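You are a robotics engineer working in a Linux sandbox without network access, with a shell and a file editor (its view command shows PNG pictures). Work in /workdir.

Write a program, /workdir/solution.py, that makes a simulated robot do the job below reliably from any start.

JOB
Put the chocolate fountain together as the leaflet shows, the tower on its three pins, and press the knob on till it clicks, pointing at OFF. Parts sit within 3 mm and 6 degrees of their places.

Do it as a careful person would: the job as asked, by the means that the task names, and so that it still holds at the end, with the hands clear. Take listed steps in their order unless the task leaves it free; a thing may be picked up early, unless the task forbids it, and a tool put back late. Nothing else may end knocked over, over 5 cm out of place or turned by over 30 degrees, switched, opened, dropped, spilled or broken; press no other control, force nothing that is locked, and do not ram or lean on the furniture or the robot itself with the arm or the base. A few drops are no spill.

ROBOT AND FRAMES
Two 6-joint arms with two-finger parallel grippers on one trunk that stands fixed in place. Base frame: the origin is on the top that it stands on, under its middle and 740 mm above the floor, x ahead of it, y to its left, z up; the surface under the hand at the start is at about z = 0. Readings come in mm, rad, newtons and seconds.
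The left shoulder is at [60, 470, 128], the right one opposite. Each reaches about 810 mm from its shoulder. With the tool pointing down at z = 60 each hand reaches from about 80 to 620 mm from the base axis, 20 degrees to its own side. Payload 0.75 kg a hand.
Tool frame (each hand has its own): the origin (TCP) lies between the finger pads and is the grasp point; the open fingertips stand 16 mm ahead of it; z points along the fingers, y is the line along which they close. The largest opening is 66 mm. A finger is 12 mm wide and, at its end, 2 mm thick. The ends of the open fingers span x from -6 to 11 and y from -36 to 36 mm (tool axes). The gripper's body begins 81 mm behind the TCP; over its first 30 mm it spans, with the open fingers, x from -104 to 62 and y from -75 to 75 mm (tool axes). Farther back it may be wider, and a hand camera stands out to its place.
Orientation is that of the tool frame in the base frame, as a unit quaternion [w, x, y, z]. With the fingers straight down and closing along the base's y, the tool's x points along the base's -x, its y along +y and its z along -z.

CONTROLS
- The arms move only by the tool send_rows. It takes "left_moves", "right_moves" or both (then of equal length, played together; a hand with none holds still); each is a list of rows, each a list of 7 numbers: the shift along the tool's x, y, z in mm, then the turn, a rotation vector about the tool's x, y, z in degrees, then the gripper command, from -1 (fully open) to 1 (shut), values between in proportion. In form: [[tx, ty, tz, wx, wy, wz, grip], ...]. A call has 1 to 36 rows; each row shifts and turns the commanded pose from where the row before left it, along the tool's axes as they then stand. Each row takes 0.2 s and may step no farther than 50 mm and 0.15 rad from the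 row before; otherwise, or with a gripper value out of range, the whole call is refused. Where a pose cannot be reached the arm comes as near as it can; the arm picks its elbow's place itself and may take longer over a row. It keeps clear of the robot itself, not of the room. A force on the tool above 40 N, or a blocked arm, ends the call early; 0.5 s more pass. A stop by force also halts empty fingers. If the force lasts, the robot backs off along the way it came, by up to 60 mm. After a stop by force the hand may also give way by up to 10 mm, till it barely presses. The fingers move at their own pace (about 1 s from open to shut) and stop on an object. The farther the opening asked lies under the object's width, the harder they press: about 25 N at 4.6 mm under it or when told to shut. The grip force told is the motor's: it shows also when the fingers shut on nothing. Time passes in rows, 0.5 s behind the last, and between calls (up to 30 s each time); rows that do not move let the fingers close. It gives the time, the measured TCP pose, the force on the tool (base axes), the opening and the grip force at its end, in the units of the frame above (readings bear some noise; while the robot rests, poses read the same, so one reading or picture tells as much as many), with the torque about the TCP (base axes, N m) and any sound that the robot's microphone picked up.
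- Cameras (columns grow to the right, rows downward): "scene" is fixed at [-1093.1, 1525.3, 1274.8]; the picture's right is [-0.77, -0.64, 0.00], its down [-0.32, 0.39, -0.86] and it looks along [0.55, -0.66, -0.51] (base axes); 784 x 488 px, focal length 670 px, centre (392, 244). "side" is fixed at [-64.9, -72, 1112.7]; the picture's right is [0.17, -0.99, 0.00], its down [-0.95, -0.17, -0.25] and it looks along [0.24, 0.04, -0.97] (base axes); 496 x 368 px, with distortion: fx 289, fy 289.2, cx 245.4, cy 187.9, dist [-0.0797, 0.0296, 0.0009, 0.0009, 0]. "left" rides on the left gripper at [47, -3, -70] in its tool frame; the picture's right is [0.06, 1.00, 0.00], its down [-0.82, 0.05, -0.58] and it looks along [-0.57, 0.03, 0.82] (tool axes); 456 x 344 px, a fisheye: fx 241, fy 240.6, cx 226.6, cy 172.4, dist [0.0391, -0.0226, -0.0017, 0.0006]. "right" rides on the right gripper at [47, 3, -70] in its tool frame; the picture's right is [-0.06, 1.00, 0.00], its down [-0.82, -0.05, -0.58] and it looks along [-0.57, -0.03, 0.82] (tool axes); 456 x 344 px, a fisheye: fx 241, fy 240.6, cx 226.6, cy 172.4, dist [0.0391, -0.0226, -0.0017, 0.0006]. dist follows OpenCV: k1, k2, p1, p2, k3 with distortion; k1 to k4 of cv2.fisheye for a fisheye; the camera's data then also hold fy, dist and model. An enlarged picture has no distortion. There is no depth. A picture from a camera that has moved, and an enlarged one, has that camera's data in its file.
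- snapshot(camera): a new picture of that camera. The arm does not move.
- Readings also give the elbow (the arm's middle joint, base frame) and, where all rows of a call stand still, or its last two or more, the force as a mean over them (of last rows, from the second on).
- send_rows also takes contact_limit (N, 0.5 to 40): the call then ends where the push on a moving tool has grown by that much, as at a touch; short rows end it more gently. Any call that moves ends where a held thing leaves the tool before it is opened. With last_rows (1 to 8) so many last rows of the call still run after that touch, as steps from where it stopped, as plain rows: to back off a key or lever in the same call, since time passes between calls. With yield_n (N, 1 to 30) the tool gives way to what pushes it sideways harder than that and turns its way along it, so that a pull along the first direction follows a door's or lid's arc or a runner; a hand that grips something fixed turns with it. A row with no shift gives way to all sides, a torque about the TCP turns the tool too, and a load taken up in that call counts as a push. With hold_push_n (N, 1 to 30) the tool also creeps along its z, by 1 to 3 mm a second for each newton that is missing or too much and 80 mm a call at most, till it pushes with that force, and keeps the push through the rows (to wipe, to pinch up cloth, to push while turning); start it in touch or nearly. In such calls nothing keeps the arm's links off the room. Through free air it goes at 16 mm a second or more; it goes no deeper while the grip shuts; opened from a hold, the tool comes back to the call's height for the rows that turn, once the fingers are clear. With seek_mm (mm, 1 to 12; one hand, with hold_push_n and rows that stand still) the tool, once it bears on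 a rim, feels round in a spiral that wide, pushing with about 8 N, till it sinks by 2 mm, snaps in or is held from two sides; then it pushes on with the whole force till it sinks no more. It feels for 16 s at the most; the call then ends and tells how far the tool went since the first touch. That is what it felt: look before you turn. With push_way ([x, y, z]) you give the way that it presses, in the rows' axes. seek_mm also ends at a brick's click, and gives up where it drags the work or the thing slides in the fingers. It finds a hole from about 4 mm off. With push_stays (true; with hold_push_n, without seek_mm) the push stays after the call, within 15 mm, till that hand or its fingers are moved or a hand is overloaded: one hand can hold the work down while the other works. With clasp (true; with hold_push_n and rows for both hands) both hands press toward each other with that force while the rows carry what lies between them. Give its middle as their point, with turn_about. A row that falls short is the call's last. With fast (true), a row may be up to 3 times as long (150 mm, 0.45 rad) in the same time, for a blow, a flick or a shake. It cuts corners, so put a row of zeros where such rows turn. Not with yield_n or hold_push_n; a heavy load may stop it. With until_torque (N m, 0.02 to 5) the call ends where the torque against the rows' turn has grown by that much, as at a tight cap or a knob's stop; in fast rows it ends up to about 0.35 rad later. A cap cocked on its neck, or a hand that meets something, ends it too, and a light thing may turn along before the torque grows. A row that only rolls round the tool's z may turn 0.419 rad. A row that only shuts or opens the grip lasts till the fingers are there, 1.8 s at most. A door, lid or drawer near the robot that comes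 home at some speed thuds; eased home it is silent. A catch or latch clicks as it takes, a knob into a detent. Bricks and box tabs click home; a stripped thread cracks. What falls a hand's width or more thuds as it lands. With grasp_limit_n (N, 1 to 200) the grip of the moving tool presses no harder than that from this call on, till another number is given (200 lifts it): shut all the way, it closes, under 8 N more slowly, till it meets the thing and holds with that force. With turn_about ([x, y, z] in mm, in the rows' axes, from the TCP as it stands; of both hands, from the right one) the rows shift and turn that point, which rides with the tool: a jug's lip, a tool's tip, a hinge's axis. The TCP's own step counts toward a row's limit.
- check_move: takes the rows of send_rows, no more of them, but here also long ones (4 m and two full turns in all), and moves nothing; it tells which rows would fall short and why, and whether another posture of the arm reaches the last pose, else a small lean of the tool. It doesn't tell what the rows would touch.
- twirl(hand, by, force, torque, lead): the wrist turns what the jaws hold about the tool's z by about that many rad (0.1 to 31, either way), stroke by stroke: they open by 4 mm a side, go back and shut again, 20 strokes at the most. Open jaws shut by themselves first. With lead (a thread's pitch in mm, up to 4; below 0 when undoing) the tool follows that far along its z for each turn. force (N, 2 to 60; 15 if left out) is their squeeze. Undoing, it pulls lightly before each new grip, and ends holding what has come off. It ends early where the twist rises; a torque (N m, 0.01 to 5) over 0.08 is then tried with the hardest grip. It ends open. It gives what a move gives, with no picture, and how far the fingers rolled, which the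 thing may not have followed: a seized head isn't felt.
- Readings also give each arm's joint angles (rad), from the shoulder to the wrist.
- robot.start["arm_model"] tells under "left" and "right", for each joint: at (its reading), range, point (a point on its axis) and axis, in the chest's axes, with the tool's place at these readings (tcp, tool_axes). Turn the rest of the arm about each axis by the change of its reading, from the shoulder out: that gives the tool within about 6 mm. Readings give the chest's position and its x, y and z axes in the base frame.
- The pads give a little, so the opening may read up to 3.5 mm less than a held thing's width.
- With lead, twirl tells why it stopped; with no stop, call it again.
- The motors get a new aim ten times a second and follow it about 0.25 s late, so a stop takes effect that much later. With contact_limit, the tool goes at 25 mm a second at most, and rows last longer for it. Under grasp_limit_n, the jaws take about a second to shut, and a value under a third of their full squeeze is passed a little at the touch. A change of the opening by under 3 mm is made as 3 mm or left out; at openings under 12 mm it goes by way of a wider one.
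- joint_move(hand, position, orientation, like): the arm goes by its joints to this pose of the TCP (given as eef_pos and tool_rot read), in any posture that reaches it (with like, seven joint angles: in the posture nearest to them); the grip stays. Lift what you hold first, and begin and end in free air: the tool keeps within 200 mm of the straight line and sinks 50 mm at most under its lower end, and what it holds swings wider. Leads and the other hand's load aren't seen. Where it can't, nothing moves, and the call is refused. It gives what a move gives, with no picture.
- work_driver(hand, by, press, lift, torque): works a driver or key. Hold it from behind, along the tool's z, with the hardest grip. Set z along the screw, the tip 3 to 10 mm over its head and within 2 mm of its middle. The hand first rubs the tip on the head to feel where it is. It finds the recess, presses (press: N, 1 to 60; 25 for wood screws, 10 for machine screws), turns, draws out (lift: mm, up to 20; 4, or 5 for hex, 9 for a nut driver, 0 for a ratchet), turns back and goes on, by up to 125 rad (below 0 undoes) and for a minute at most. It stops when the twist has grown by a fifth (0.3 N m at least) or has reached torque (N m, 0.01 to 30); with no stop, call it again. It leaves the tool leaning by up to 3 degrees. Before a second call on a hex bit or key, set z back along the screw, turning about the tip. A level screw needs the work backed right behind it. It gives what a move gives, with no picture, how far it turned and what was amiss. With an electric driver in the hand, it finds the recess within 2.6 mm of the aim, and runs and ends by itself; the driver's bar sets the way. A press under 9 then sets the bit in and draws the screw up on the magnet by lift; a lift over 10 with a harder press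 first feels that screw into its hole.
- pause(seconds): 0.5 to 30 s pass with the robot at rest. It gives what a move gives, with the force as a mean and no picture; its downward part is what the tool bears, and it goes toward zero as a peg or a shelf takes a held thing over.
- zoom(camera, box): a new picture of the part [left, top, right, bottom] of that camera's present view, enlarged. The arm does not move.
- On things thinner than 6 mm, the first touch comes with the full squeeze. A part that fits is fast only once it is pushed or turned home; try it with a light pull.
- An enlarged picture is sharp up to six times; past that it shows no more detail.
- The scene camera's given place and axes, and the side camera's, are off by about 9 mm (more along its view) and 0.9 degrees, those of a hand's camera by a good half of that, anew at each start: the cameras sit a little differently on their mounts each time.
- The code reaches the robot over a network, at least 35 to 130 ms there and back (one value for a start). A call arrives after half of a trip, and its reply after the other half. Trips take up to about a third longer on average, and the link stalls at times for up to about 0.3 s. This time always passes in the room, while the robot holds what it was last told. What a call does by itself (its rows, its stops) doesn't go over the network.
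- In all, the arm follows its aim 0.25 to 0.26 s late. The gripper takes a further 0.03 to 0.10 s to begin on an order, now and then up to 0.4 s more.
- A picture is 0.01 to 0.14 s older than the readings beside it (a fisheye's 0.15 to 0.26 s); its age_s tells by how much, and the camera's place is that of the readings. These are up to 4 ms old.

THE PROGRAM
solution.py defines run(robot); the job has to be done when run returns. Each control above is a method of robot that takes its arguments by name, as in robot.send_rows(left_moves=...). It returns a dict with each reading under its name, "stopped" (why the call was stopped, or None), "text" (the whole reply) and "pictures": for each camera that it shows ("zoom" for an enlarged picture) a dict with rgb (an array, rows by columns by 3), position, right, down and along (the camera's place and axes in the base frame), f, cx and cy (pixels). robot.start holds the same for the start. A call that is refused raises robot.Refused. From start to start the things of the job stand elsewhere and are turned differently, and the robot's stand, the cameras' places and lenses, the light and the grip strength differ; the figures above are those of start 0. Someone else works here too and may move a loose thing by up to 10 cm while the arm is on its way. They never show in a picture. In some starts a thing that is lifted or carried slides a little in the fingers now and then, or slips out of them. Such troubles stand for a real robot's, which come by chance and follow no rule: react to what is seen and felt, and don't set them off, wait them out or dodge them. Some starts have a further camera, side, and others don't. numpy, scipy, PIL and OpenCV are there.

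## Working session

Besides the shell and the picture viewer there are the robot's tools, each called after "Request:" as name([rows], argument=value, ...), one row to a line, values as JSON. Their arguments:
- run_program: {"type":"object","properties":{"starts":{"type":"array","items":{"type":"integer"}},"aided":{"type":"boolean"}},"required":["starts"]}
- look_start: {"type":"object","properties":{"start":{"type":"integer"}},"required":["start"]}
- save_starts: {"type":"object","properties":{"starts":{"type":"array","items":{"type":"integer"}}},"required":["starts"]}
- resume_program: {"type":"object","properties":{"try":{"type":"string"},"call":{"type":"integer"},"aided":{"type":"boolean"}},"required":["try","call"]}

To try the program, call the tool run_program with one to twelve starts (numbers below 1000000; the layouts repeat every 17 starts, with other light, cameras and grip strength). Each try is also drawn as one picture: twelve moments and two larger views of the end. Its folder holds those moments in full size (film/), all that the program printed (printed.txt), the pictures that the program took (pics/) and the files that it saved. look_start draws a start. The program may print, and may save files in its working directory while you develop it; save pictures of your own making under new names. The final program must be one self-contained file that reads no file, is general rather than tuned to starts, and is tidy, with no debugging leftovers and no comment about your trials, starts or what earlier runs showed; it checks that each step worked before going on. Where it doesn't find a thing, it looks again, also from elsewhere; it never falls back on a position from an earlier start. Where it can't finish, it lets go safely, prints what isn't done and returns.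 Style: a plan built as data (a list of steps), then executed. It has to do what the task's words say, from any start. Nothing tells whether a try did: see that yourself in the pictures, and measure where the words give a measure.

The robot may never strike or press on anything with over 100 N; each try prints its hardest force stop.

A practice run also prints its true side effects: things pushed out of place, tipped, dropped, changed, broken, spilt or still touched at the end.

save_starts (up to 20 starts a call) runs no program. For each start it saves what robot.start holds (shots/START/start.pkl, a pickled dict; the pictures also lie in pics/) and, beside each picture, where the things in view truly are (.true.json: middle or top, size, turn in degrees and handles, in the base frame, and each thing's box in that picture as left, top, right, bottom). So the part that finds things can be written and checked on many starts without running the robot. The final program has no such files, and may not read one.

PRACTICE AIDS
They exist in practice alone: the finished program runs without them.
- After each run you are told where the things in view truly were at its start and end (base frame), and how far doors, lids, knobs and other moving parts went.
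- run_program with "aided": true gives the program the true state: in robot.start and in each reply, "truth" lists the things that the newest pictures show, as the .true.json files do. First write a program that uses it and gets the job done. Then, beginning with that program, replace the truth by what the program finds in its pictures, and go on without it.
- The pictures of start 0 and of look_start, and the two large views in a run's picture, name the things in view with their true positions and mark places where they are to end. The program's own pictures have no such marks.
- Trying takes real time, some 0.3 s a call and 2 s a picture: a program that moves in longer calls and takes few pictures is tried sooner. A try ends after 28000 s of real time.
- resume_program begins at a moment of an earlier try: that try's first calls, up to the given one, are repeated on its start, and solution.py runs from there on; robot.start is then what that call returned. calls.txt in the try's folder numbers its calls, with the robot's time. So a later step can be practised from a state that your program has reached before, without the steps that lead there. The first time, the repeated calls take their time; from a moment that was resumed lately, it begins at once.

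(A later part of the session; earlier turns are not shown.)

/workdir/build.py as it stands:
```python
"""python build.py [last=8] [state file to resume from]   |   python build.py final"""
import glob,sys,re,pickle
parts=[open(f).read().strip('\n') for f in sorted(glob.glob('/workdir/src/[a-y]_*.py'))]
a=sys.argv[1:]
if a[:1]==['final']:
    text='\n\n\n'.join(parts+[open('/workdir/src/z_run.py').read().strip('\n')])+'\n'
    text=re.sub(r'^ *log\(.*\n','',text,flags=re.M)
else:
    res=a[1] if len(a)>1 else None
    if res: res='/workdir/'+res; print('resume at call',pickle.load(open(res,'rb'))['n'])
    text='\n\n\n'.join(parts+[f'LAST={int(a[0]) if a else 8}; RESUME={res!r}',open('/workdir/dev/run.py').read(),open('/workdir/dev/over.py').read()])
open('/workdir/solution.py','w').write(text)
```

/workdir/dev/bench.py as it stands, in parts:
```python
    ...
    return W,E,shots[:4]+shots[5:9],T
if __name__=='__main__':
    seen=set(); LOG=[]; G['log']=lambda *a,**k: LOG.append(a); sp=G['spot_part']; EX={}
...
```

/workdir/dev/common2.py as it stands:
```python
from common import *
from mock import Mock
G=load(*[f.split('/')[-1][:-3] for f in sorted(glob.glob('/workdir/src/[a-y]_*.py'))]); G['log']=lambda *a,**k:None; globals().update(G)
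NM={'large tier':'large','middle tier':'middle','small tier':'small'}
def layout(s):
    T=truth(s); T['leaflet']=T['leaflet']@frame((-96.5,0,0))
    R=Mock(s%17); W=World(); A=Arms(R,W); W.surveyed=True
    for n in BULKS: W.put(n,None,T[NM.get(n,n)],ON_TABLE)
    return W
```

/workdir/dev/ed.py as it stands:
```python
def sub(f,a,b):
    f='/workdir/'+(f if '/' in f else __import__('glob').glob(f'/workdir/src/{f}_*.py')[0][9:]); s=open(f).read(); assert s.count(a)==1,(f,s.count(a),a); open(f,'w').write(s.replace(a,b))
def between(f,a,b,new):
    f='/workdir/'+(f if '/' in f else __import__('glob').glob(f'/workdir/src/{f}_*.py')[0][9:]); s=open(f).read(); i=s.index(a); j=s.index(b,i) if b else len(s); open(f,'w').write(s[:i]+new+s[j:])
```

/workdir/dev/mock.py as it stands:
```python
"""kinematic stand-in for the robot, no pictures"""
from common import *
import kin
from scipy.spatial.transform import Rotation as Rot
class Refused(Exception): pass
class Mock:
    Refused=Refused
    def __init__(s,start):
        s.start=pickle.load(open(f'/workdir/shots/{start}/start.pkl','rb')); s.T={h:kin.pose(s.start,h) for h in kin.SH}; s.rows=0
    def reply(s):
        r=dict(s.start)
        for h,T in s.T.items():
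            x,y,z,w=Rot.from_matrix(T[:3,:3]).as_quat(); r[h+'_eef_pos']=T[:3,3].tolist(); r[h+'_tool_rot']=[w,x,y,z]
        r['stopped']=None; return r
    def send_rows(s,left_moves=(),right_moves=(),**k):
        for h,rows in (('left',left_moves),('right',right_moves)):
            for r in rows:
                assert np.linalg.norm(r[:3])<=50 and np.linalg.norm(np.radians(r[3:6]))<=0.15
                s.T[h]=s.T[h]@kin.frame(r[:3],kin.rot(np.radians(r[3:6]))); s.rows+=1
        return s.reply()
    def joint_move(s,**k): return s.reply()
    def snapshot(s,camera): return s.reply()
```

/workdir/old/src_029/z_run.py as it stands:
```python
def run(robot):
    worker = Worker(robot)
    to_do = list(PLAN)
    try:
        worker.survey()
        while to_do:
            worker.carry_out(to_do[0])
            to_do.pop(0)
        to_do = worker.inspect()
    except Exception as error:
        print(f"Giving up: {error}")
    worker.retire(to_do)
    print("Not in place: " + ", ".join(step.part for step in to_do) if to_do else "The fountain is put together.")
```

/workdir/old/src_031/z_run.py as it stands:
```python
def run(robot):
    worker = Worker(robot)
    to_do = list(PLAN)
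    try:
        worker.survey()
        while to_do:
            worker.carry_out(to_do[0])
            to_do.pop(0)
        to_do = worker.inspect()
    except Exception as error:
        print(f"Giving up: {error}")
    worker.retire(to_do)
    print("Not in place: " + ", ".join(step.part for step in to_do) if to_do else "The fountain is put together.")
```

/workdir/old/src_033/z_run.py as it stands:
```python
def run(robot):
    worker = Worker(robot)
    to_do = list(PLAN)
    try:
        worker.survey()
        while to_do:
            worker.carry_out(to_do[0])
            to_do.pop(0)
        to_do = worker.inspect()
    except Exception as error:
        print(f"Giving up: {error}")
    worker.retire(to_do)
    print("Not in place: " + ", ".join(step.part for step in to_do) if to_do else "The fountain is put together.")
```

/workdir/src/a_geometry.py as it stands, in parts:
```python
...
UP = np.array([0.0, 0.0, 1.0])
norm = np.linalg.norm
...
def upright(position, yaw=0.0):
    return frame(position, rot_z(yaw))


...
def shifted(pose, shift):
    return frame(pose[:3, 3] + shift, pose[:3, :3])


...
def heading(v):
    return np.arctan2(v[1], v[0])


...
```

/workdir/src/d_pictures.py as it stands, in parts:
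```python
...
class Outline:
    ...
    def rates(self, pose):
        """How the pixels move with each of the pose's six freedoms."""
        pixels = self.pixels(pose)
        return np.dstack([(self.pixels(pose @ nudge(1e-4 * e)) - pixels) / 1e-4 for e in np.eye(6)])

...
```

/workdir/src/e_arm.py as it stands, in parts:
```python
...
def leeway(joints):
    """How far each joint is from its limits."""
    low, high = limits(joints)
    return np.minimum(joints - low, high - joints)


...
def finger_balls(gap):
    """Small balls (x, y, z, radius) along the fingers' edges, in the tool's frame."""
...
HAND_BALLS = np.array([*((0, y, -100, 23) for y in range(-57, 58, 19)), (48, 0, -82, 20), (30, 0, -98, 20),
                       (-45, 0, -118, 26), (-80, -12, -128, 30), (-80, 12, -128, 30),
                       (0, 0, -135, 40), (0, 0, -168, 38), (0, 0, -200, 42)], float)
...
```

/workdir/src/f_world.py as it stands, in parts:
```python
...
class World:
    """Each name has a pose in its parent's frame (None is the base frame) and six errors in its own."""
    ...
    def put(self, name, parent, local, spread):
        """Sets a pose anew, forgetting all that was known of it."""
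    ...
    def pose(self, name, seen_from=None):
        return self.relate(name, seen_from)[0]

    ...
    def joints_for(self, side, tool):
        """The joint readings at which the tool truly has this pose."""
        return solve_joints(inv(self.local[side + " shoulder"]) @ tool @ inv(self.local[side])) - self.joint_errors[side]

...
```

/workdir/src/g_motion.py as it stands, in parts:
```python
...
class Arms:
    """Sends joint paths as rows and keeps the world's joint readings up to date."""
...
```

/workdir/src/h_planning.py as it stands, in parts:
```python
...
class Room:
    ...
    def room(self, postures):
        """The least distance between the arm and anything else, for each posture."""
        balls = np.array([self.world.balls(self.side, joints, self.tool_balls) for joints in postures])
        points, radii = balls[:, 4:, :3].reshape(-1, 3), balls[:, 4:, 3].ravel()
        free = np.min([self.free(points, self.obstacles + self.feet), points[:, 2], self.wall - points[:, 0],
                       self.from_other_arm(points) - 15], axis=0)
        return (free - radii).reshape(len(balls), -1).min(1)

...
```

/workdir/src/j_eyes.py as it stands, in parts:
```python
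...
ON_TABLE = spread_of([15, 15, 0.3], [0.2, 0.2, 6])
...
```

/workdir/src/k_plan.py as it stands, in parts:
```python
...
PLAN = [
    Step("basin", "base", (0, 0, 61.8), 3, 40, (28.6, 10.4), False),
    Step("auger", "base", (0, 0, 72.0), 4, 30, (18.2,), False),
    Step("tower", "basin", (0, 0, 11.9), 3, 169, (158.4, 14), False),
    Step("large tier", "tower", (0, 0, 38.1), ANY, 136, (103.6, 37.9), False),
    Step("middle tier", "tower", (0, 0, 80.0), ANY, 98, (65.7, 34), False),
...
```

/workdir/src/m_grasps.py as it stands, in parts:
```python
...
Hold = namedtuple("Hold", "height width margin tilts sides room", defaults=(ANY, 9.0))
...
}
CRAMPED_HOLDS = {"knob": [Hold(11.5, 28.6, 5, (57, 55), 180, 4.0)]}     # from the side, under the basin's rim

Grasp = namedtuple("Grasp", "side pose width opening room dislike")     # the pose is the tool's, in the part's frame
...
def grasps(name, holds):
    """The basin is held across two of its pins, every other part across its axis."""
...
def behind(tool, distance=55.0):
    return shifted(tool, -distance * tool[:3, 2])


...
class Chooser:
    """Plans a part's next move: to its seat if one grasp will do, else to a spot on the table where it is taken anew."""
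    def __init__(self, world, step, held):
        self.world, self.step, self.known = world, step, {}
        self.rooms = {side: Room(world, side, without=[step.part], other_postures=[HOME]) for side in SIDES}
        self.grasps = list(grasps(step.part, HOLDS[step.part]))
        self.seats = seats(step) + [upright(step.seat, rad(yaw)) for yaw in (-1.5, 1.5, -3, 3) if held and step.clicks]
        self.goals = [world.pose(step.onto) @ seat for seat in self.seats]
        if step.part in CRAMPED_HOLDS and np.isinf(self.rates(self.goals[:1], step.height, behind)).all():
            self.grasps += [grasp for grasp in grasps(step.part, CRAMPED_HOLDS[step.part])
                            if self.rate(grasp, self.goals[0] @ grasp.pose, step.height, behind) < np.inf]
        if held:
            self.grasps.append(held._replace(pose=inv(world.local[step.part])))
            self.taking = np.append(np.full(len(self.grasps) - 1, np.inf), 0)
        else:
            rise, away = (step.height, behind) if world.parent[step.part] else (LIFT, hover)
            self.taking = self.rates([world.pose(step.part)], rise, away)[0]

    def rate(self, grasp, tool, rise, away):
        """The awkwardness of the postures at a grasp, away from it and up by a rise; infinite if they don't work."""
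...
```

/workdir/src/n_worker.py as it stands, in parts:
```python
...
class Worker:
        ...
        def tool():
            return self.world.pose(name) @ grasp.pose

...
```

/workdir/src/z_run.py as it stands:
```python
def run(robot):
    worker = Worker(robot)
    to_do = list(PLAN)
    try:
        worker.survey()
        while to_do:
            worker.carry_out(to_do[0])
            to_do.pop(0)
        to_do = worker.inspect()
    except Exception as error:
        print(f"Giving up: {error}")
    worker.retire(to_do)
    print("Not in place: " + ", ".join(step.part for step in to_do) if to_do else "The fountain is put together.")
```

```bash
cd /workdir; for r in 003_start3 008_start2 009_start3; do echo == $r; head -c 2500 runs/$r/printed.txt; done
```

```text
== 003_start3
5.66 times; it has an f, cx and cy of its own
5.53 times; it has an f, cx and cy of its own
6.72 times; it has an f, cx and cy of its own
6.59 times; it has an f, cx and cy of its own
2.09 times; it has an f, cx and cy of its own {'position': array([286. , 250.5, 350. ]), 'right': array([-0.0585,  0.9982,  0.0061]), 'down': array([0.82  , 0.0446, 0.5706]), 'along': array([ 0.5694,  0.0385, -0.8212]), 'f': 503.2, 'cx': 224.2, 'cy': 221.5, 'age_s': 0.168}
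1.01 times; it has an f, cx and cy of its own {'position': array([286. , 250.5, 350. ]), 'right': array([-0.0585,  0.9982,  0.0061]), 'down': array([0.82  , 0.0446, 0.5706]), 'along': array([ 0.5694,  0.0385, -0.8212]), 'f': 243.7, 'cx': 522.4, 'cy': 522.4, 'age_s': 0.175}
taken {'position': array([286. , 250.5, 350. ]), 'right': array([-0.0586,  0.9982,  0.0061]), 'down': array([0.82  , 0.0446, 0.5706]), 'along': array([ 0.5694,  0.0385, -0.8212]), 'f': 241.0, 'cx': 226.6, 'cy': 172.4, 'fy': 240.6, 'dist': array([ 0.0391, -0.0226, -0.0017,  0.0006]), 'model': 'fisheye', 'age_s': 0.181}
time_s: 2.3
left_eef_pos: [332.5, 254.1, 289.7]
left_tool_rot: [-0.002, 0.0, 1.0, 0.003]
left_ft_force: [-5.1, 4.2, -5.6]
left_wrist_torque: [-0.09, -0.29, 0.03]
left_finger_gap: 65.9
left_gripper_force: 0.0
left_joint angles: [0.67, -0.016, 0.0, 1.384, 0.0, 1.78, 0.668]
left_elbow: [102.8, 435.9, 428.9]
right_eef_pos: [396.9, -470.7, 275.1]
right_tool_rot: [-0.004, -0.001, 1.0, 0.001]
right_ft_force: [-4.1, 0.5, -2.5]
right_wrist_torque: [0.06, -0.22, 0.02]
right_finger_gap: 65.9
right_gripper_force: 0.1
right_joint angles: [-0.003, -0.058, 0.0, 1.482, 0.002, 1.728, -0.005]
right_elbow: [102.2, -470.0, 430.9]
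left joints allow a turn about the tool's z of: [3.665, -2.269]
chest position: [-0.2, 0.1, 128.0]
chest axes: [[1.0, 0.0, 0.0], [0.0, 1.0, 0.0], [0.0, 0.0, 1.0]] dict_keys(['stopped', 'text', 'time_s', 'left_eef_pos', 'left_tool_rot', 'left_ft_force', 'left_wrist_torque', 'left_finger_gap', 'left_gripper_force', 'left_joint angles', 'left_elbow', 'right_eef_pos', 'right_tool_rot', 'right_ft_force', 'right_wrist_torque', 'right_finger_gap', 'right_gripper_force', 'right_joint angles', 'right_elbow', "left joints allow a turn about the tool's z of", 'chest position', 'chest axes', 'pictures']) dict_keys([])
left hand would fall short: row 1 (row 1: joint 5 at its end (1 is at the shoulder); short by 500.0 mm and 0.0 rad; no clear posture reaches the last pose from here) dict_keys(['stopped', 'text', 'left hand would fal== 008_start2
{'stopped': None, 'text': 'every row is in reach', 'every row is in reach': '', 'pictures': {}}
{'stopped': None, 'text': 'left hand would fall short: row 2 (row 2: joint 2 at its end (1 is at the shoulder); short by 337.0 mm and 0.0 rad; no clear posture reaches the last pose from here)', 'left hand would fall short': 'row 2 (row 2: joint 2 at its end (1 is at the shoulder); short by 337.0 mm and 0.0 rad; no clear posture reaches the last pose from here)', 'pictures': {}}
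still
[-0.11  0.94 -0.19  0.5   0.14 -0.3 ] 2.9
[-0.12  0.92 -0.16  0.51  0.13 -0.31] 3.6
[-0.14  0.9  -0.12  0.52  0.11 -0.33] 4.4
[-0.14  0.9  -0.08  0.52  0.07 -0.33] 5.1
joint 0
[ 0.   0.1  0.2  0.3  0.4  0.5  0.6  0.7  0.8  0.7  0.6  0.5  0.4  0.3  0.2  0.1  0.  -0.1 -0.2 -0.3 -0.4 -0.5 -0.6 -0.7 -0.8 -0.7 -0.6 -0.5 -0.4 -0.3 -0.2 -0.1  0. ]
[-0.14 -0.08 -0.08  0.05  0.22  0.36  0.63  0.7   0.87  0.89  0.84  0.82  0.7   0.55  0.4   0.31  0.37  0.08 -0.05 -0.11 -0.1  -0.28 -0.54 -0.56 -0.66 -0.69 -0.69 -0.62 -0.66 -0.61 -0.57 -0.33 -0.12]
others range [1.58 0.44 0.22 0.8  0.2  0.75]
joint 1
[ 0.    0.25  0.5   0.75  1.    1.25  1.5   1.75  2.    1.75  1.5   1.25  1.    0.75  0.5   0.25  0.   -0.25 -0.5  -0.75 -1.   -1.25 -1.5  -1.75 -2.   -1.75 -1.5  -1.25 -1.   -0.75 -0.5  -0.25  0.  ]
[ 0.46  0.47  0.47  0.46  0.43  0.82  0.93  1.25  1.41  1.43  1.47  1.4   1.43  1.42  1.42  1.34  0.95  0.8   0.63  0.07  0.06 -0.48 -0.56 -0.64 -1.08 -1.08 -1.09 -1.1  -1.1  -1.09 -1.09 -0.83 -0.68]
others range [0.35 2.57 0.2  0.43 0.37 0.45]
joint 2
[ 0.    0.15  0.3   0.45  0.6   0.75  0.9   1.05  1.2   1.05  0.9   0.75  0.6   0.45  0.3   0.15  0.   -0.15 -0.3  -0.45 -0.6  -0.75 -0.9  -1.05 -1.2  -1.05 -0.9  -0.75 -0.6  -0.45 -0.3  -0.15  0.  ]
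[ 0.25  0.15  0.18  0.22  0.34  0.56  0.6   0.73  1.05  0.97  0.98  0.93  0.89  0.77  0.86  0.79  0.49  0.39  0.26 -0.08 -0.16 -0.22 -0.28 -0.44 -0.7  -0.72 -0.79 -0.74 -0.72 -0.66 -0.44 -0.26 -0.11]
others range [0.33 0.5  1.83 0.63 0.53 0.4 ]
joint 3
[ 0.    0.12  0.25  0.38  0.5   0.62  0.75  0.88  1.    0.88  0.75  0.62  0.5   0.38  0.25  0.12  0.   -0.12 -0.25 -0.38 -0.5  -0.62 -0.75 -0.88 -1.   -0.88 -0.75 -0.62 -0.5  -0.38 -0.25 -0.12  0.  ]
[-0.1   0.09  0.39  0.53  0.54  0.54  0.8   0.98  1.02  1.02  1.    1.    0.46  0.46  0.53  0.55  0.18  0.17  0.17 -0.17 -0.16 -0.15 -0.19 -0.53 -0.37 -0.37 -0.37 -0.53 -0.71 -0.71 -0.05 -0.05 -0.06]
others range [0.33 0.22 0.21 1.73 0.34 0.62]
joint 4
[ 0.    0.12  0.25  0.38  0.5   0.62  0.75  0.88  1.    0.88 == 009_start3
left 30 0 0 0 16 [160.   0.  30.] the arm would meet the robot's body 11.0
left 30 0 90 0 16 [160.   0.  30.] the arm would meet the robot's body 11.0
left 30 0 -90 0 16 [160.   0.  30.] the arm would meet the robot's body 10.0
left 30 0 0 35 17 [150.   0.  30.] the arm would meet the robot's body 10.0
left 30 35 0 0 15 [139.26  97.51  30.  ] the arm would meet the robot's body 9.0
left 30 35 90 0 15 [139.26  97.51  30.  ] the arm would meet the robot's body 9.0
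left 30 35 -90 0 15 [139.26  97.51  30.  ] the arm would meet the robot's body 8.0
left 30 35 0 35 16 [131.06  91.77  30.  ] the arm would meet the robot's body 5.0
left 30 70 0 0 6 [ 88.93 244.32  30.  ] the arm would meet the robot's body 31.0
left 30 70 90 0 6 [ 88.93 244.32  30.  ] the arm would meet the robot's body 31.0
left 30 70 -90 0 6 [ 88.93 244.32  30.  ] the arm would meet the robot's body 30.0
left 30 70 0 35 8 [ 82.08 225.53  30.  ] the arm would meet the robot's body 3.0
left 30 100 0 0 4 [118.61 206.77 113.55] the arm would meet the robot's body 6.0
left 30 100 90 0 4 [118.61 206.77 113.55] the arm would meet the robot's body 6.0
left 30 100 -90 0 4 [118.61 206.77 113.55] the arm would meet the robot's body 4.0
left 30 100 0 35 4 [177.18 200.45 123.28] the arm would meet the robot's body 47.0
left 130 0 0 0 16 [160.   0. 130.] the arm would meet the robot's body 11.0
left 130 0 90 0 16 [160.   0. 130.] the arm would meet the robot's body 11.0
left 130 0 -90 0 16 [160.   0. 130.] the arm would meet the robot's body 11.0
left 130 0 0 35 17 [150.   0. 130.] the arm would meet the robot's body 12.0
left 130 35 0 0 15 [139.26  97.51 130.  ] the arm would meet the robot's body 10.0
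left 130 35 90 0 15 [139.26  97.51 130.  ] the arm would meet the robot's body 10.0
left 130 35 -90 0 15 [139.26  97.51 130.  ] the arm would meet the robot's body 11.0
left 130 35 0 35 16 [131.06  91.77 130.  ] the arm would meet the robot's body 6.0
left 130 70 0 0 6 [ 88.93 244.32 130.  ] the arm would meet the robot's body 28.0
left 130 70 90 0 6 [ 88.93 244.32 130.  ] the arm would meet the robot's body 28.0
left 130 70 -90 0 6 [ 88.93 244.32 130.  ] the arm would meet the robot's body 28.0
left 130 70 0 35 8 [ 82.08 225.53 130.  ] the arm would meet the robot's body 10.0
left 130 100 0 0 4 [114.45 225.43 185.7 ] the arm would meet the robot's body 6.0
left 130 100 90 0 4 [114.45 225.43 185.7 ] the arm would meet the robot's body 6.0
left 130 100 -90 0 4 [114.45 225.43 185.7 ] the arm would meet the robot
```

```bash
cd /workdir/dev; cat > t31.py <<'E'
from common2 import *
def world(x,y):
    R=Mock(4); W=World(); A=Arms(R,W); W.surveyed=True
    W.put('base',None,upright((x,y,0)),ON_TABLE); W.put('leaflet',None,upright((x+170,y-330,0)),ON_TABLE)
    for st in PLAN[:-1]: W.put(st.part,None,W.pose(st.onto)@upright(st.seat,0),ON_TABLE)
    W.put('knob',None,upright((300,430,0)),ON_TABLE)
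    return W
if __name__=='__main__':
  st=PLAN[-1]
  for x,y in ((260,100),(260,200),(260,150),(260,0),(260,250),(210,250),(310,50),(310,0)):
    W=world(x,y); G['CRAMPED_HOLDS'].clear(); c=Chooser(W,st,None); out=[]
    for tilt in (-65,-55,-45,-35,-25,-15,-5,5,15,25,35,40,45,50,55,57,60,63,66):
        gs=list(grasps('knob',[Hold(11.5,28.6,5,(tilt,),120,4.0)]))
        r=np.array([c.rate(g,c.goals[0]@g.pose,st.height,behind) for g in gs])
        if len(r) and np.isfinite(r).any():
            g=gs[r.argmin()]; out.append(f"{tilt}:{np.isfinite(r).sum()}x{r.min():.1f}{g.side[0]}")
    print(x,y,' '.join(out),flush=True)
E
time python t31.py
```

```text
260 100 -35:2x4.4l -25:2x4.6l 35:3x3.4l 40:2x3.7l 45:3x3.8l 55:1x8.4l 57:2x7.6l 60:1x6.9l 63:2x6.8l
260 200 -35:4x3.7l -25:4x4.0l -5:5x4.0l 5:4x3.8l 15:3x3.2l 25:5x2.9l 35:5x3.0l 40:4x3.3l 45:5x3.7l
260 150 -35:3x4.1l -25:3x4.3l 25:3x3.1l 35:3x3.2l 40:3x3.4l 45:4x3.6l
260 0 40:2x4.3r 45:2x4.4r 63:2x7.7r 66:2x7.0r
260 250 -25:2x3.9l -15:2x3.6l -5:38x2.3l 5:4x3.6l 15:7x3.0l 25:7x2.8l 35:9x3.1l 40:2x3.5l
210 250 
310 50 -55:4x3.6l -35:10x3.5l -25:6x3.8l -15:2x3.6l -5:20x2.4l 5:4x3.7l 15:6x3.0l 25:9x2.7l 35:14x2.8l 40:10x3.0l 45:7x3.3l 50:1x4.2l 55:5x4.7l 57:7x4.7l 60:8x5.0l 63:7x4.8l 66:7x5.6l
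310 0 -55:4x4.0r -35:10x3.6r -25:4x4.3r -5:6x4.2r 5:4x3.9r 15:4x3.2r 25:10x2.8r 35:14x2.9r 40:8x3.1r 45:6x3.4r 55:8x5.0r 57:6x6.3r 60:8x5.2r 63:6x6.0r 66:6x5.8r
real	0m21.293s
user	0m21.358s
sys	0m0.092s
```

```bash
cd /workdir/dev; cat > t32.py <<'E'
from t31 import *
st=PLAN[-1]
for x,y in ((260,100),(260,200),(260,150),(260,0),(410,150)):
    W=world(x,y); G['CRAMPED_HOLDS'].clear(); c=Chooser(W,st,None); print(x,y)
    for tilt in (-35,-25,-5,15,25,35,40,45,50,55,57,60,63,66):
        gs=list(grasps('knob',[Hold(11.5,28.6,5,(tilt,),180,4.0)]))
        r=np.array([c.rate(g,c.goals[0]@g.pose,st.height,behind) for g in gs]); out=[]
        for k in np.flatnonzero(np.isfinite(r)):
            g=gs[k]; tool=c.goals[0]@g.pose; room=c.rooms[g.side]
            ps=[W.joints_for(g.side,e) for e in (tool,behind(tool),shifted(tool,11*UP),shifted(tool,22*UP))]
            room.tool_balls=finger_balls(g.opening); f=room.room(ps); room.tool_balls=HAND_BALLS; b=room.room(ps)
            out.append((min(f.min(),b.min()-3),f"{g.side[0]}az{np.degrees(heading(tool[:3,2])):.0f} f{f.round().astype(int).tolist()} b{b.min():.0f} lee{min(leeway(p).min() for p in ps):.2f} j4 {ps[0][4]:.2f}"))
        if out: print('  ',tilt,len(out),' | '.join(o[1] for o in sorted(out)[::-1][:2]))
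E
time python t32.py
```

```text
260 100
   -35 3 laz-86 f[-2, 8, -3, -1] b12 lee0.01 j4 0.21 | laz-88 f[-2, 7, -4, -2] b11 lee0.04 j4 0.24
   -25 3 laz-86 f[-1, 6, -4, -3] b7 lee0.03 j4 0.44 | laz-84 f[-1, 7, -4, -2] b9 lee0.01 j4 0.43
   35 4 laz-86 f[0, 8, -2, -2] b11 lee0.03 j4 0.23 | laz-90 f[0, 6, -2, -2] b6 lee0.07 j4 0.28
   40 3 laz-90 f[0, 7, -2, -2] b9 lee0.03 j4 0.23 | laz-92 f[0, 6, -2, -2] b6 lee0.07 j4 0.27
   45 4 laz-90 f[0, 8, -3, -3] b6 lee0.06 j4 0.27 | laz-94 f[0, 4, -3, -3] b5 lee0.13 j4 0.34
   55 1 laz-80 f[-1, 21, 1, 1] b12 lee0.02 j4 -0.45
   57 3 laz-80 f[0, 21, 2, 2] b14 lee0.02 j4 -0.52 | laz-82 f[-1, 20, 1, 1] b11 lee0.00 j4 -0.52
   60 2 laz-80 f[2, 24, 3, 3] b16 lee0.03 j4 -0.62 | laz-82 f[1, 23, 2, 2] b13 lee0.05 j4 -0.63
   63 3 laz-80 f[4, 27, 4, 2] b18 lee0.02 j4 -0.73 | laz-82 f[2, 25, 3, 2] b14 lee0.02 j4 -0.73
260 200
   -35 6 laz-82 f[-2, 11, -2, 0] b12 lee0.04 j4 0.24 | laz-80 f[-2, 12, -1, 0] b11 lee0.01 j4 0.21
   -25 6 laz-78 f[-1, 10, -4, -1] b17 lee0.01 j4 0.41 | laz-80 f[-1, 9, -4, -2] b14 lee0.10 j4 0.42
   -5 8 laz-48 f[-3, 9, -2, 1] b19 lee0.01 j4 0.85 | laz-50 f[-3, 9, -2, 1] b17 lee0.01 j4 0.84
   15 5 laz-70 f[-1, 8, -2, -3] b5 lee0.04 j4 0.64 | laz-62 f[0, 11, -2, -3] b14 lee0.00 j4 0.65
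   25 8 laz-70 f[1, 13, -1, -2] b20 lee0.03 j4 0.42 | laz-72 f[1, 12, -1, -2] b17 lee0.05 j4 0.42
   35 7 laz-90 f[0, 6, -2, -2] b6 lee0.17 j4 0.37 | laz-78 f[2, 13, -2, -2] b17 lee0.01 j4 0.21
   40 6 laz-82 f[1, 12, -2, -2] b12 lee0.01 j4 0.21 | laz-92 f[0, 6, -2, -2] b6 lee0.13 j4 0.40
   45 8 laz-80 f[0, 16, -3, -1] b6 lee0.00 j4 0.22 | laz-90 f[0, 8, -3, -3] b6 lee0.05 j4 0.42
260 150
   -35 4 laz-84 f[-2, 10, -3, -1] b12 lee0.01 j4 0.21 | laz-86 f[-2, 8, -3, -1] b12 lee0.04 j4 0.24
   -25 4 laz-88 f[-1, 5, -4, -3] b4 lee0.10 j4 0.44 | laz-84 f[-1, 7, -4, -2] b9 lee0.07 j4 0.42
   25 5 laz-82 f[-1, 8, -1, -2] b5 lee0.05 j4 0.43 | laz-74 f[0, 11, -1, -2] b15 lee0.00 j4 0.42
   35 5 laz-84 f[1, 9, -2, -2] b13 lee0.02 j4 0.22 | laz-88 f[0, 7, -2, -2] b9 lee0.07 j4 0.27
   40 4 laz-90 f[0, 7, -2, -2] b9 lee0.08 j4 0.28 | laz-86 f[1, 9, -2, -2] b12 lee0.01 j4 0.21
   45 6 laz-94 f[0, 4, -3, -3] b5 lee0.18 j4 0.40 | laz-90 f[0, 8, -3, -3] b6 lee0.13 j4 0.33
260 0
   40 2 raz92 f[0, 6, -2, -2] b6 lee0.01 j4 0.25 | laz-92 f[0, 6, -2, -2] b6 lee0.01 j4 0.25
   45 4 laz-92 f[0, 6, -3, -3] b6 lee0.02 j4 0.22 | laz-94 f[0, 4, -3, -3] b5 lee0.03 j4 0.26
   63 2 laz-88 f[-1, 18, 1, 1] b5 lee0.01 j4 -0.58 | raz88 f[-1, 18, 1, 1] b5 lee0.01 j4 -0.59
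   66 4 laz-88 f[0, 19, 2, 1] b6 lee0.02 j4 -0.68 | raz88 f[0, 19, 2, 1] b6 lee0.02 j4 -0.68
410 150
   -35 77 raz50 f[7, 29, 10, 9] b31 lee0.01 j4 0.76 | laz-24 f[7, 42, 18, 21] b35 lee0.09 j4 0.49
   -25 98 laz10 f[7, 39, 18, 23] b29 lee0.08 j4 0.91 | laz-4 f[7, 41, 18, 25] b29 lee0.11 j4 0.78
   -5 50 laz14 f[5, 20, 8, 13] b8 lee0.31 j4 1.01 | laz-14 f[5, 20, 8, 13] b8 lee0.33 j4 0.96
   15 28 laz-52 f[1, 14, -2, -2] b9 lee0.37 j4 0.71 | laz-50 f[1, 15, -2, -1] b8 lee0.37 j4 0.71
   25 102 laz18 f[7, 36, 16, 15] b22 lee0.10 j4 0.99 | laz-6 f[7, 40, 18, 20] b24 lee0.14 j4 0.76
   35 101 laz0 f[7, 49, 18, 27] b48 lee0.01 j4 0.82 | laz-16 f[7, 45, 18, 21] b47 lee0.07 j4 0.61
   40 75 laz-28 f[7, 43, 18, 17] b45 lee0.10 j4 0.43 | laz-30 f[7, 42, 18, 16] b45 lee0.11 j4 0.40
   45 67 laz-34 f[7, 44, 18, 17] b43 lee0.11 j4 0.36 | laz-26 f[7, 45, 18, 21] b44 lee0.03 j4 0.49
   50 46 laz-42 f[6, 42, 17, 14] b40 lee0.08 j4 0.33 | raz58 f[6, 35, 8, 7] b37 lee0.02 j4 0.31
   55 34 laz-50 f[6, 38, 15, 12] b37 lee0.10 j4 -0.43 | laz-34 f[6, 38, 17, 21] b40 lee0.03 j4 0.55
   57 32 laz-36 f[6, 36, 17, 21] b37 lee0.04 j4 0.58 | laz-34 f[6, 36, 17, 22] b37 lee0.01 j4 0.60
   60 27 laz-38 f[6, 34, 17, 21] b31 lee0.05 j4 0.65 | laz-56 f[6, 34, 15, 12] b31 lee0.11 j4 -0.60
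   63 28 laz-56 f[7, 31, 17, 13] b26 lee0.08 j4 -0.70 | laz-54 f[7, 31, 18, 14] b26 lee0.07 j4 -0.70
   66 30 raz70 f[7, 29, 10, 7] b21 lee0.01 j4 -0.26 | laz-52 f[7, 29, 18, 16] b21 lee0.04 j4 -0.81
real	0m15.476s
user	0m15.631s
sys	0m0.044s
```

```bash
cd /workdir; python - <<'E'
import glob,re,numpy as np
for f in sorted(glob.glob('runs/0[23]*/log.txt')):
    for l in open(f):
        m=re.match(r'(\d+) SLID (\D+) ([\d.]+) ([\d.]+) ([\d.]+) \[(.*)\]',l)
        if m:
            v=np.array(m[6].split(),float)
            if np.linalg.norm(v[3:])>4.5 or np.linalg.norm(v[:3])>4.5: print(f[5:17],m[1],m[2],m[3],m[4],v.round(1).tolist())
E
```

```text
022_start204 96 auger 0.47 0.70 [-5.0, 6.1, 0.7, 3.0, 2.4, -0.0]
022_start206 321 knob 0.57 0.61 [-0.8, -0.6, -3.3, 1.6, -4.1, -1.8]
022_start206 333 knob 0.61 0.79 [-0.9, 0.1, 2.4, -2.5, 8.0, 0.2]
022_start212 98 auger 0.46 0.72 [-4.7, 8.4, 1.6, 4.0, 2.3, -0.3]
022_start212 365 knob 0.51 0.65 [-0.6, -0.2, 0.6, 1.3, 4.9, -1.2]
022_start212 404 knob 0.72 0.79 [-0.5, 0.2, 0.8, 1.1, 4.6, -0.5]
024_start205 215 middle tier 0.38 0.85 [-4.7, -0.9, 0.4, -1.8, 9.0, 0.0]
024_start211 41 basin 0.52 0.75 [-1.9, 0.2, -3.2, -0.1, 5.9, 0.4]
024_start211 320 crown 0.38 0.64 [-3.7, 1.7, 2.6, 2.6, 6.6, 0.3]
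024_start213 195 large tier 0.45 0.75 [2.2, 2.2, 0.0, 4.0, -3.9, 0.0]
024_start213 376 knob 0.68 0.74 [-2.3, 0.0, 1.7, -0.0, 11.7, 0.5]
024_start213 379 knob 0.68 0.76 [-1.8, -0.0, 0.8, -0.2, 7.4, 0.1]
024_start214 296 crown 0.39 0.76 [1.1, -0.6, 0.5, -2.7, -4.2, -0.3]
028_start236 347 knob 0.57 0.74 [-1.8, 1.1, 0.5, 4.1, 5.8, -0.2]
029_start301 399 knob 0.59 0.68 [0.5, 0.0, 1.9, 2.0, 4.1, -1.3]
029_start305 289 crown 0.49 0.72 [3.3, -1.0, 0.1, 1.1, -4.7, -0.3]
029_start305 318 knob 0.58 0.62 [1.1, 1.0, 0.1, 4.4, -5.3, -2.3]
029_start306 36 basin 0.59 0.74 [0.4, -1.6, -2.5, -4.7, -2.8, -0.6]
029_start306 157 large tier 0.73 0.78 [2.5, 2.0, -4.5, 1.8, -2.2, -0.0]
029_start306 279 crown 0.27 0.71 [-2.3, -3.8, -0.7, -7.6, 4.0, -0.5]
029_start308 40 basin 0.51 0.76 [1.3, -1.2, -2.9, -4.7, -2.6, -0.7]
029_start308 165 large tier 0.44 0.81 [-0.0, -0.6, -5.3, -1.0, -0.0, 0.0]
029_start311 319 knob 0.71 0.78 [-2.1, -0.3, 0.2, -2.0, 12.6, 0.6]
029_start311 327 knob 0.56 0.77 [-2.7, -0.6, 0.6, -2.0, 11.0, -1.4]
029_start311 330 knob 0.75 0.79 [-0.8, -0.2, -0.0, -0.8, 4.6, -0.6]
030_start309 39 basin 0.55 0.75 [1.2, -1.5, -3.1, -4.7, -2.9, -0.6]
030_start310 148 tower 0.65 0.77 [-2.7, 4.4, -0.5, 1.8, 1.1, 0.0]
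030_start310 151 tower 0.66 0.78 [-4.3, 4.5, 0.4, 1.9, 1.7, 0.0]
030_start310 160 tower 0.70 0.78 [-2.6, 4.3, -0.2, 1.7, 1.0, 0.0]
030_start310 199 tower 0.60 0.75 [-4.7, 5.9, 1.4, 2.2, 1.8, 0.0]
030_start312 356 knob 0.68 0.73 [-1.3, -0.7, 0.3, -2.9, 5.9, 0.7]
030_start312 359 knob 0.65 0.71 [-1.6, -0.6, 0.1, -2.7, 6.9, 1.2]
030_start312 367 knob 0.69 0.75 [-1.4, -0.5, 0.4, -2.3, 6.0, 0.8]
030_start315 385 knob 0.64 0.71 [-2.3, 0.1, 0.8, 0.6, 10.8, -0.1]
030_start315 393 knob 0.58 0.72 [-2.4, 0.2, 0.5, 0.8, 10.8, 0.2]
030_start316 170 large tier 0.48 0.79 [0.8, 2.7, 0.2, 4.6, -1.4, 0.0]
030_start316 281 crown 0.23 0.33 [-2.3, 3.7, 3.4, 2.9, -1.4, -0.1]
030_start320 40 basin 0.47 0.73 [1.3, 2.4, -2.7, 5.9, -3.5, -0.4]
030_start320 116 tower 0.63 0.78 [6.0, 2.1, -1.6, 0.8, -2.1, 0.0]
030_start320 205 middle tier 0.70 0.76 [-1.5, 1.6, -4.0, 2.0, 1.7, 0.0]
031_start310 259 middle tier 0.56 0.81 [-2.8, 0.1, 0.0, 0.3, 5.6, 0.0]
031_start310 316 small tier 0.73 0.77 [-0.5, 1.1, -4.4, 1.6, 0.7, 0.0]
031_start314 96 auger 0.53 0.69 [-2.3, 3.7, -1.5, 2.3, 1.4, 0.3]
031_start314 99 auger 0.45 0.69 [-3.5, 7.0, 0.8, 3.7, 1.9, 0.3]
031_start314 195 large tier 0.40 0.78 [-0.5, 0.5, -5.8, 0.6, 0.6, -0.0]
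031_start314 377 knob 0.65 0.73 [-2.0, 0.4, 1.3, 1.5, 10.0, -0.6]
031_start320 97 auger 0.47 0.72 [-5.4, 4.5, -0.0, 2.2, 2.6, 0.4]
031_start320 126 tower 0.65 0.77 [4.2, -0.3, -4.6, -0.2, -1.4, 0.0]
```

```bash
cd /workdir/dev && python - <<'E'
from ed import *
sub('m','''CRAMPED_HOLDS = {"knob": [Hold(11.5, 28.6, 5, (57, 55), 180, 4.0)]}     # from the side, under the basin's rim
''','''CRAMPED_HOLDS = {   # tried in turn where no other reaches the seat: from the side, under the basin's rim or past it
    "knob": [Hold(11.5, 28.6, 5, (57, 55), 180, 4.0), Hold(11.5, 28.6, 5, (35, 25, 40, 45), 180, 4.0)],
}
''')
sub('m','''        if step.part in CRAMPED_HOLDS and np.isinf(self.rates(self.goals[:1], step.height, behind)).all():
            self.grasps += [grasp for grasp in grasps(step.part, CRAMPED_HOLDS[step.part])
                            if self.rate(grasp, self.goals[0] @ grasp.pose, step.height, behind) < np.inf]
''','''        for hold in CRAMPED_HOLDS.get(step.part, []):
            if np.isinf(self.rates(self.goals[:1], step.height, behind)).all():
                self.grasps += [grasp for grasp in grasps(step.part, [hold])
                                if self.rate(grasp, self.goals[0] @ grasp.pose, step.height, behind) < np.inf]
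''')
E
cat > over.py <<'E'
CRAMPED_HOLDS['knob'].pop(0)
E
cd ..; python build.py 8 runs/030_start309/state7.pkl
```

```text
resume at call 324
```

Request:
resume_program(try="runs/030_start309", call=324)

```text
start 309: the program ran to its end; ended at 1130 s after 212 calls; force stops 4, the hardest at 43 N; side effects: none; picture: runs/034_start309/film.png
truly, at the start (base frame, mm): fountain basin middle [191.0, 312.0, 17.0], turned 172.0 degrees; fountain auger middle [356.0, 250.0, 92.0], turned -70.0 degrees; fountain tower middle [448.0, 374.0, 83.0], turned 73.0 degrees; large fountain tier middle [144.0, -57.0, 19.0], turned 173.0 degrees; middle fountain tier middle [289.0, -104.0, 17.0], turned -77.0 degrees; small fountain tier middle [-6.0, -144.0, 15.0], turned 162.0 degrees; fountain crown middle [116.0, -331.0, 14.0], turned 98.0 degrees; fountain knob middle [47.0, 212.0, 9.0], turned 50.0 degrees; auger stand middle [356.0, 250.0, 13.0], turned -70.0 degrees; leaflet middle [514.0, -267.0, 133.0], turned -87.0 degrees; fountain base middle [223.0, 100.0, 45.0], turned -90.0 degrees
truly, at the end (base frame, mm): fountain basin middle [263.0, 100.0, 79.0], turned -180.0 degrees; fountain auger middle [263.0, 100.0, 152.0], turned -87.0 degrees; fountain tower middle [263.0, 100.0, 157.0], turned 60.0 degrees; large fountain tier middle [264.0, 101.0, 131.0], turned 153.0 degrees; middle fountain tier middle [263.0, 101.0, 171.0], turned -60.0 degrees; small fountain tier middle [262.0, 100.0, 207.0], turned 120.0 degrees; fountain crown middle [263.0, 100.0, 242.0], turned 18.0 degrees; fountain knob middle [368.0, 475.0, 9.0], turned -78.0 degrees; leaflet middle [514.0, -267.0, 133.0], turned -87.0 degrees
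knob: the left arm cannot reach along its line
knob: the left arm stopped short: stopped in row 11 (left hand): the force on the tool passed its limit at 43 N (the readings are from after the stop); the commanded pose is now the measured one
knob: the left arm stopped short: stopped in row 5 (left hand): the force on the tool passed its limit at 40 N (the readings are from after the stop); the commanded pose is now the measured one
knob: the left arm stopped short: stopped in row 11 (left hand): the force on the tool passed its limit at 43 N (the readings are from after the stop); the commanded pose is now the measured one
knob: the left arm stopped short: stopped in row 4 (left hand): the force on the tool passed its limit at 40 N (the readings are from after the stop); the commanded pose is now the measured one
<run_path>.Trouble: the knob does not come to its place
NOT DONE ['knob']
```

```bash
cd /workdir; cp old/src_033/m_grasps.py src/m_grasps.py; : > dev/over.py; diff -r src old/src_033 && python build.py
```

```text
(no output)
```

Request:
run_program(starts=[428,445,462,479,496])

```text
start 428: the program ran to its end; ended at 781 s after 401 calls; force stops 0; side effects: none; picture: runs/035_start428/film.png
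truly, at the start (base frame, mm): fountain basin middle [191.0, 312.0, 17.0], turned 172.0 degrees; fountain auger middle [356.0, 250.0, 92.0], turned -70.0 degrees; fountain tower middle [448.0, 374.0, 83.0], turned 73.0 degrees; large fountain tier middle [144.0, -57.0, 19.0], turned 173.0 degrees; middle fountain tier middle [289.0, -104.0, 17.0], turned -77.0 degrees; small fountain tier middle [-6.0, -144.0, 15.0], turned 162.0 degrees; fountain crown middle [116.0, -331.0, 14.0], turned 98.0 degrees; fountain knob middle [47.0, 212.0, 9.0], turned 50.0 degrees; auger stand middle [356.0, 250.0, 13.0], turned -70.0 degrees; leaflet middle [514.0, -267.0, 133.0], turned -87.0 degrees; fountain base middle [223.0, 100.0, 45.0], turned -90.0 degrees
truly, at the end (base frame, mm): fountain basin middle [261.0, 100.0, 79.0], turned 150.0 degrees; fountain auger middle [260.0, 100.0, 152.0], turned -90.0 degrees; fountain tower middle [261.0, 100.0, 157.0], turned 30.0 degrees; large fountain tier middle [261.0, 100.0, 131.0], turned 123.0 degrees; middle fountain tier middle [261.0, 100.0, 171.0], turned -107.0 degrees; small fountain tier middle [262.0, 100.0, 207.0], turned 91.0 degrees; fountain crown middle [261.0, 100.0, 242.0], turned -13.0 degrees; fountain knob middle [148.0, 100.0, 39.0], turned -90.0 degrees; leaflet middle [514.0, -267.0, 133.0], turned -87.0 degrees

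start 445: the program ran to its end; ended at 875 s after 466 calls; force stops 0; side effects: none; picture: runs/035_start445/film.png
truly, at the start (base frame, mm): fountain basin middle [191.0, 312.0, 17.0], turned 172.0 degrees; fountain auger middle [356.0, 250.0, 92.0], turned -70.0 degrees; fountain tower middle [448.0, 374.0, 83.0], turned 73.0 degrees; large fountain tier middle [144.0, -57.0, 19.0], turned 173.0 degrees; middle fountain tier middle [289.0, -104.0, 17.0], turned -77.0 degrees; small fountain tier middle [-6.0, -144.0, 15.0], turned 162.0 degrees; fountain crown middle [116.0, -331.0, 14.0], turned 98.0 degrees; fountain knob middle [47.0, 212.0, 9.0], turned 50.0 degrees; auger stand middle [356.0, 250.0, 13.0], turned -70.0 degrees; leaflet middle [514.0, -267.0, 133.0], turned -87.0 degrees; fountain base middle [223.0, 100.0, 45.0], turned -90.0 degrees
truly, at the end (base frame, mm): fountain basin middle [261.0, 100.0, 79.0], turned 149.0 degrees; fountain auger middle [260.0, 100.0, 152.0], turned -90.0 degrees; fountain tower middle [261.0, 100.0, 157.0], turned 29.0 degrees; large fountain tier middle [261.0, 101.0, 131.0], turned 123.0 degrees; middle fountain tier middle [261.0, 101.0, 171.0], turned -108.0 degrees; small fountain tier middle [261.0, 100.0, 207.0], turned 91.0 degrees; fountain crown middle [261.0, 101.0, 242.0], turned -12.0 degrees; fountain knob middle [148.0, 101.0, 39.0], turned -91.0 degrees; leaflet middle [514.0, -267.0, 133.0], turned -87.0 degrees
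knob: the left arm cannot reach along its line

start 462: the program ran to its end; ended at 758 s after 399 calls; force stops 0; side effects: none; picture: runs/035_start462/film.png
truly, at the start (base frame, mm): fountain basin middle [191.0, 312.0, 17.0], turned 172.0 degrees; fountain auger middle [356.0, 250.0, 92.0], turned -70.0 degrees; fountain tower middle [448.0, 374.0, 83.0], turned 73.0 degrees; large fountain tier middle [144.0, -57.0, 19.0], turned 173.0 degrees; middle fountain tier middle [289.0, -104.0, 17.0], turned -77.0 degrees; small fountain tier middle [-6.0, -144.0, 15.0], turned 162.0 degrees; fountain crown middle [116.0, -331.0, 14.0], turned 98.0 degrees; fountain knob middle [47.0, 212.0, 9.0], turned 50.0 degrees; auger stand middle [356.0, 250.0, 13.0], turned -70.0 degrees; leaflet middle [514.0, -267.0, 133.0], turned -87.0 degrees; fountain base middle [223.0, 100.0, 45.0], turned -90.0 degrees
truly, at the end (base frame, mm): fountain basin middle [261.0, 100.0, 79.0], turned 149.0 degrees; fountain auger middle [260.0, 100.0, 152.0], turned -90.0 degrees; fountain tower middle [261.0, 100.0, 157.0], turned 29.0 degrees; large fountain tier middle [261.0, 101.0, 131.0], turned 126.0 degrees; middle fountain tier middle [261.0, 100.0, 171.0], turned -108.0 degrees; small fountain tier middle [261.0, 101.0, 207.0], turned 90.0 degrees; fountain crown middle [261.0, 101.0, 242.0], turned -13.0 degrees; fountain knob middle [148.0, 100.0, 39.0], turned -92.0 degrees; leaflet middle [514.0, -267.0, 133.0], turned -87.0 degrees

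start 479: the program ran to its end; ended at 839 s after 429 calls; force stops 0; side effects: none; picture: runs/035_start479/film.png
truly, at the start (base frame, mm): fountain basin middle [191.0, 312.0, 17.0], turned 172.0 degrees; fountain auger middle [356.0, 250.0, 92.0], turned -70.0 degrees; fountain tower middle [448.0, 374.0, 83.0], turned 73.0 degrees; large fountain tier middle [144.0, -57.0, 19.0], turned 173.0 degrees; middle fountain tier middle [289.0, -104.0, 17.0], turned -77.0 degrees; small fountain tier middle [-6.0, -144.0, 15.0], turned 162.0 degrees; fountain crown middle [116.0, -331.0, 14.0], turned 98.0 degrees; fountain knob middle [47.0, 212.0, 9.0], turned 50.0 degrees; auger stand middle [356.0, 250.0, 13.0], turned -70.0 degrees; leaflet middle [514.0, -267.0, 133.0], turned -87.0 degrees; fountain base middle [223.0, 100.0, 45.0], turned -90.0 degrees
truly, at the end (base frame, mm): fountain basin middle [261.0, 100.0, 79.0], turned 150.0 degrees; fountain auger middle [260.0, 100.0, 152.0], turned -89.0 degrees; fountain tower middle [261.0, 99.0, 157.0], turned 30.0 degrees; large fountain tier middle [261.0, 100.0, 131.0], turned 123.0 degrees; middle fountain tier middle [261.0, 99.0, 171.0], turned -108.0 degrees; small fountain tier middle [260.0, 99.0, 207.0], turned 88.0 degrees; fountain crown middle [261.0, 99.0, 242.0], turned -15.0 degrees; fountain knob middle [148.0, 100.0, 39.0], turned -91.0 degrees; leaflet middle [514.0, -267.0, 133.0], turned -87.0 degrees
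knob: the left arm cannot reach along its line

start 496: the program ran to its end; ended at 786 s after 399 calls; force stops 0; side effects: none; picture: runs/035_start496/film.png
truly, at the start (base frame, mm): fountain basin middle [191.0, 312.0, 17.0], turned 172.0 degrees; fountain auger middle [356.0, 250.0, 92.0], turned -70.0 degrees; fountain tower middle [448.0, 374.0, 83.0], turned 73.0 degrees; large fountain tier middle [144.0, -57.0, 19.0], turned 173.0 degrees; middle fountain tier middle [289.0, -104.0, 17.0], turned -77.0 degrees; small fountain tier middle [-6.0, -144.0, 15.0], turned 162.0 degrees; fountain crown middle [116.0, -331.0, 14.0], turned 98.0 degrees; fountain knob middle [47.0, 212.0, 9.0], turned 50.0 degrees; leaflet middle [514.0, -267.0, 133.0], turned -87.0 degrees; auger stand middle [356.0, 250.0, 13.0], turned -70.0 degrees; fountain base middle [223.0, 100.0, 45.0], turned -90.0 degrees
truly, at the end (base frame, mm): fountain basin middle [261.0, 100.0, 79.0], turned 149.0 degrees; fountain auger middle [260.0, 100.0, 152.0], turned -90.0 degrees; fountain tower middle [261.0, 99.0, 157.0], turned 29.0 degrees; large fountain tier middle [261.0, 99.0, 131.0], turned 122.0 degrees; middle fountain tier middle [261.0, 100.0, 171.0], turned -108.0 degrees; small fountain tier middle [261.0, 100.0, 207.0], turned 90.0 degrees; fountain crown middle [261.0, 99.0, 242.0], turned -14.0 degrees; fountain knob middle [148.0, 100.0, 39.0], turned -89.0 degrees; leaflet middle [514.0, -267.0, 133.0], turned -87.0 degrees
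```

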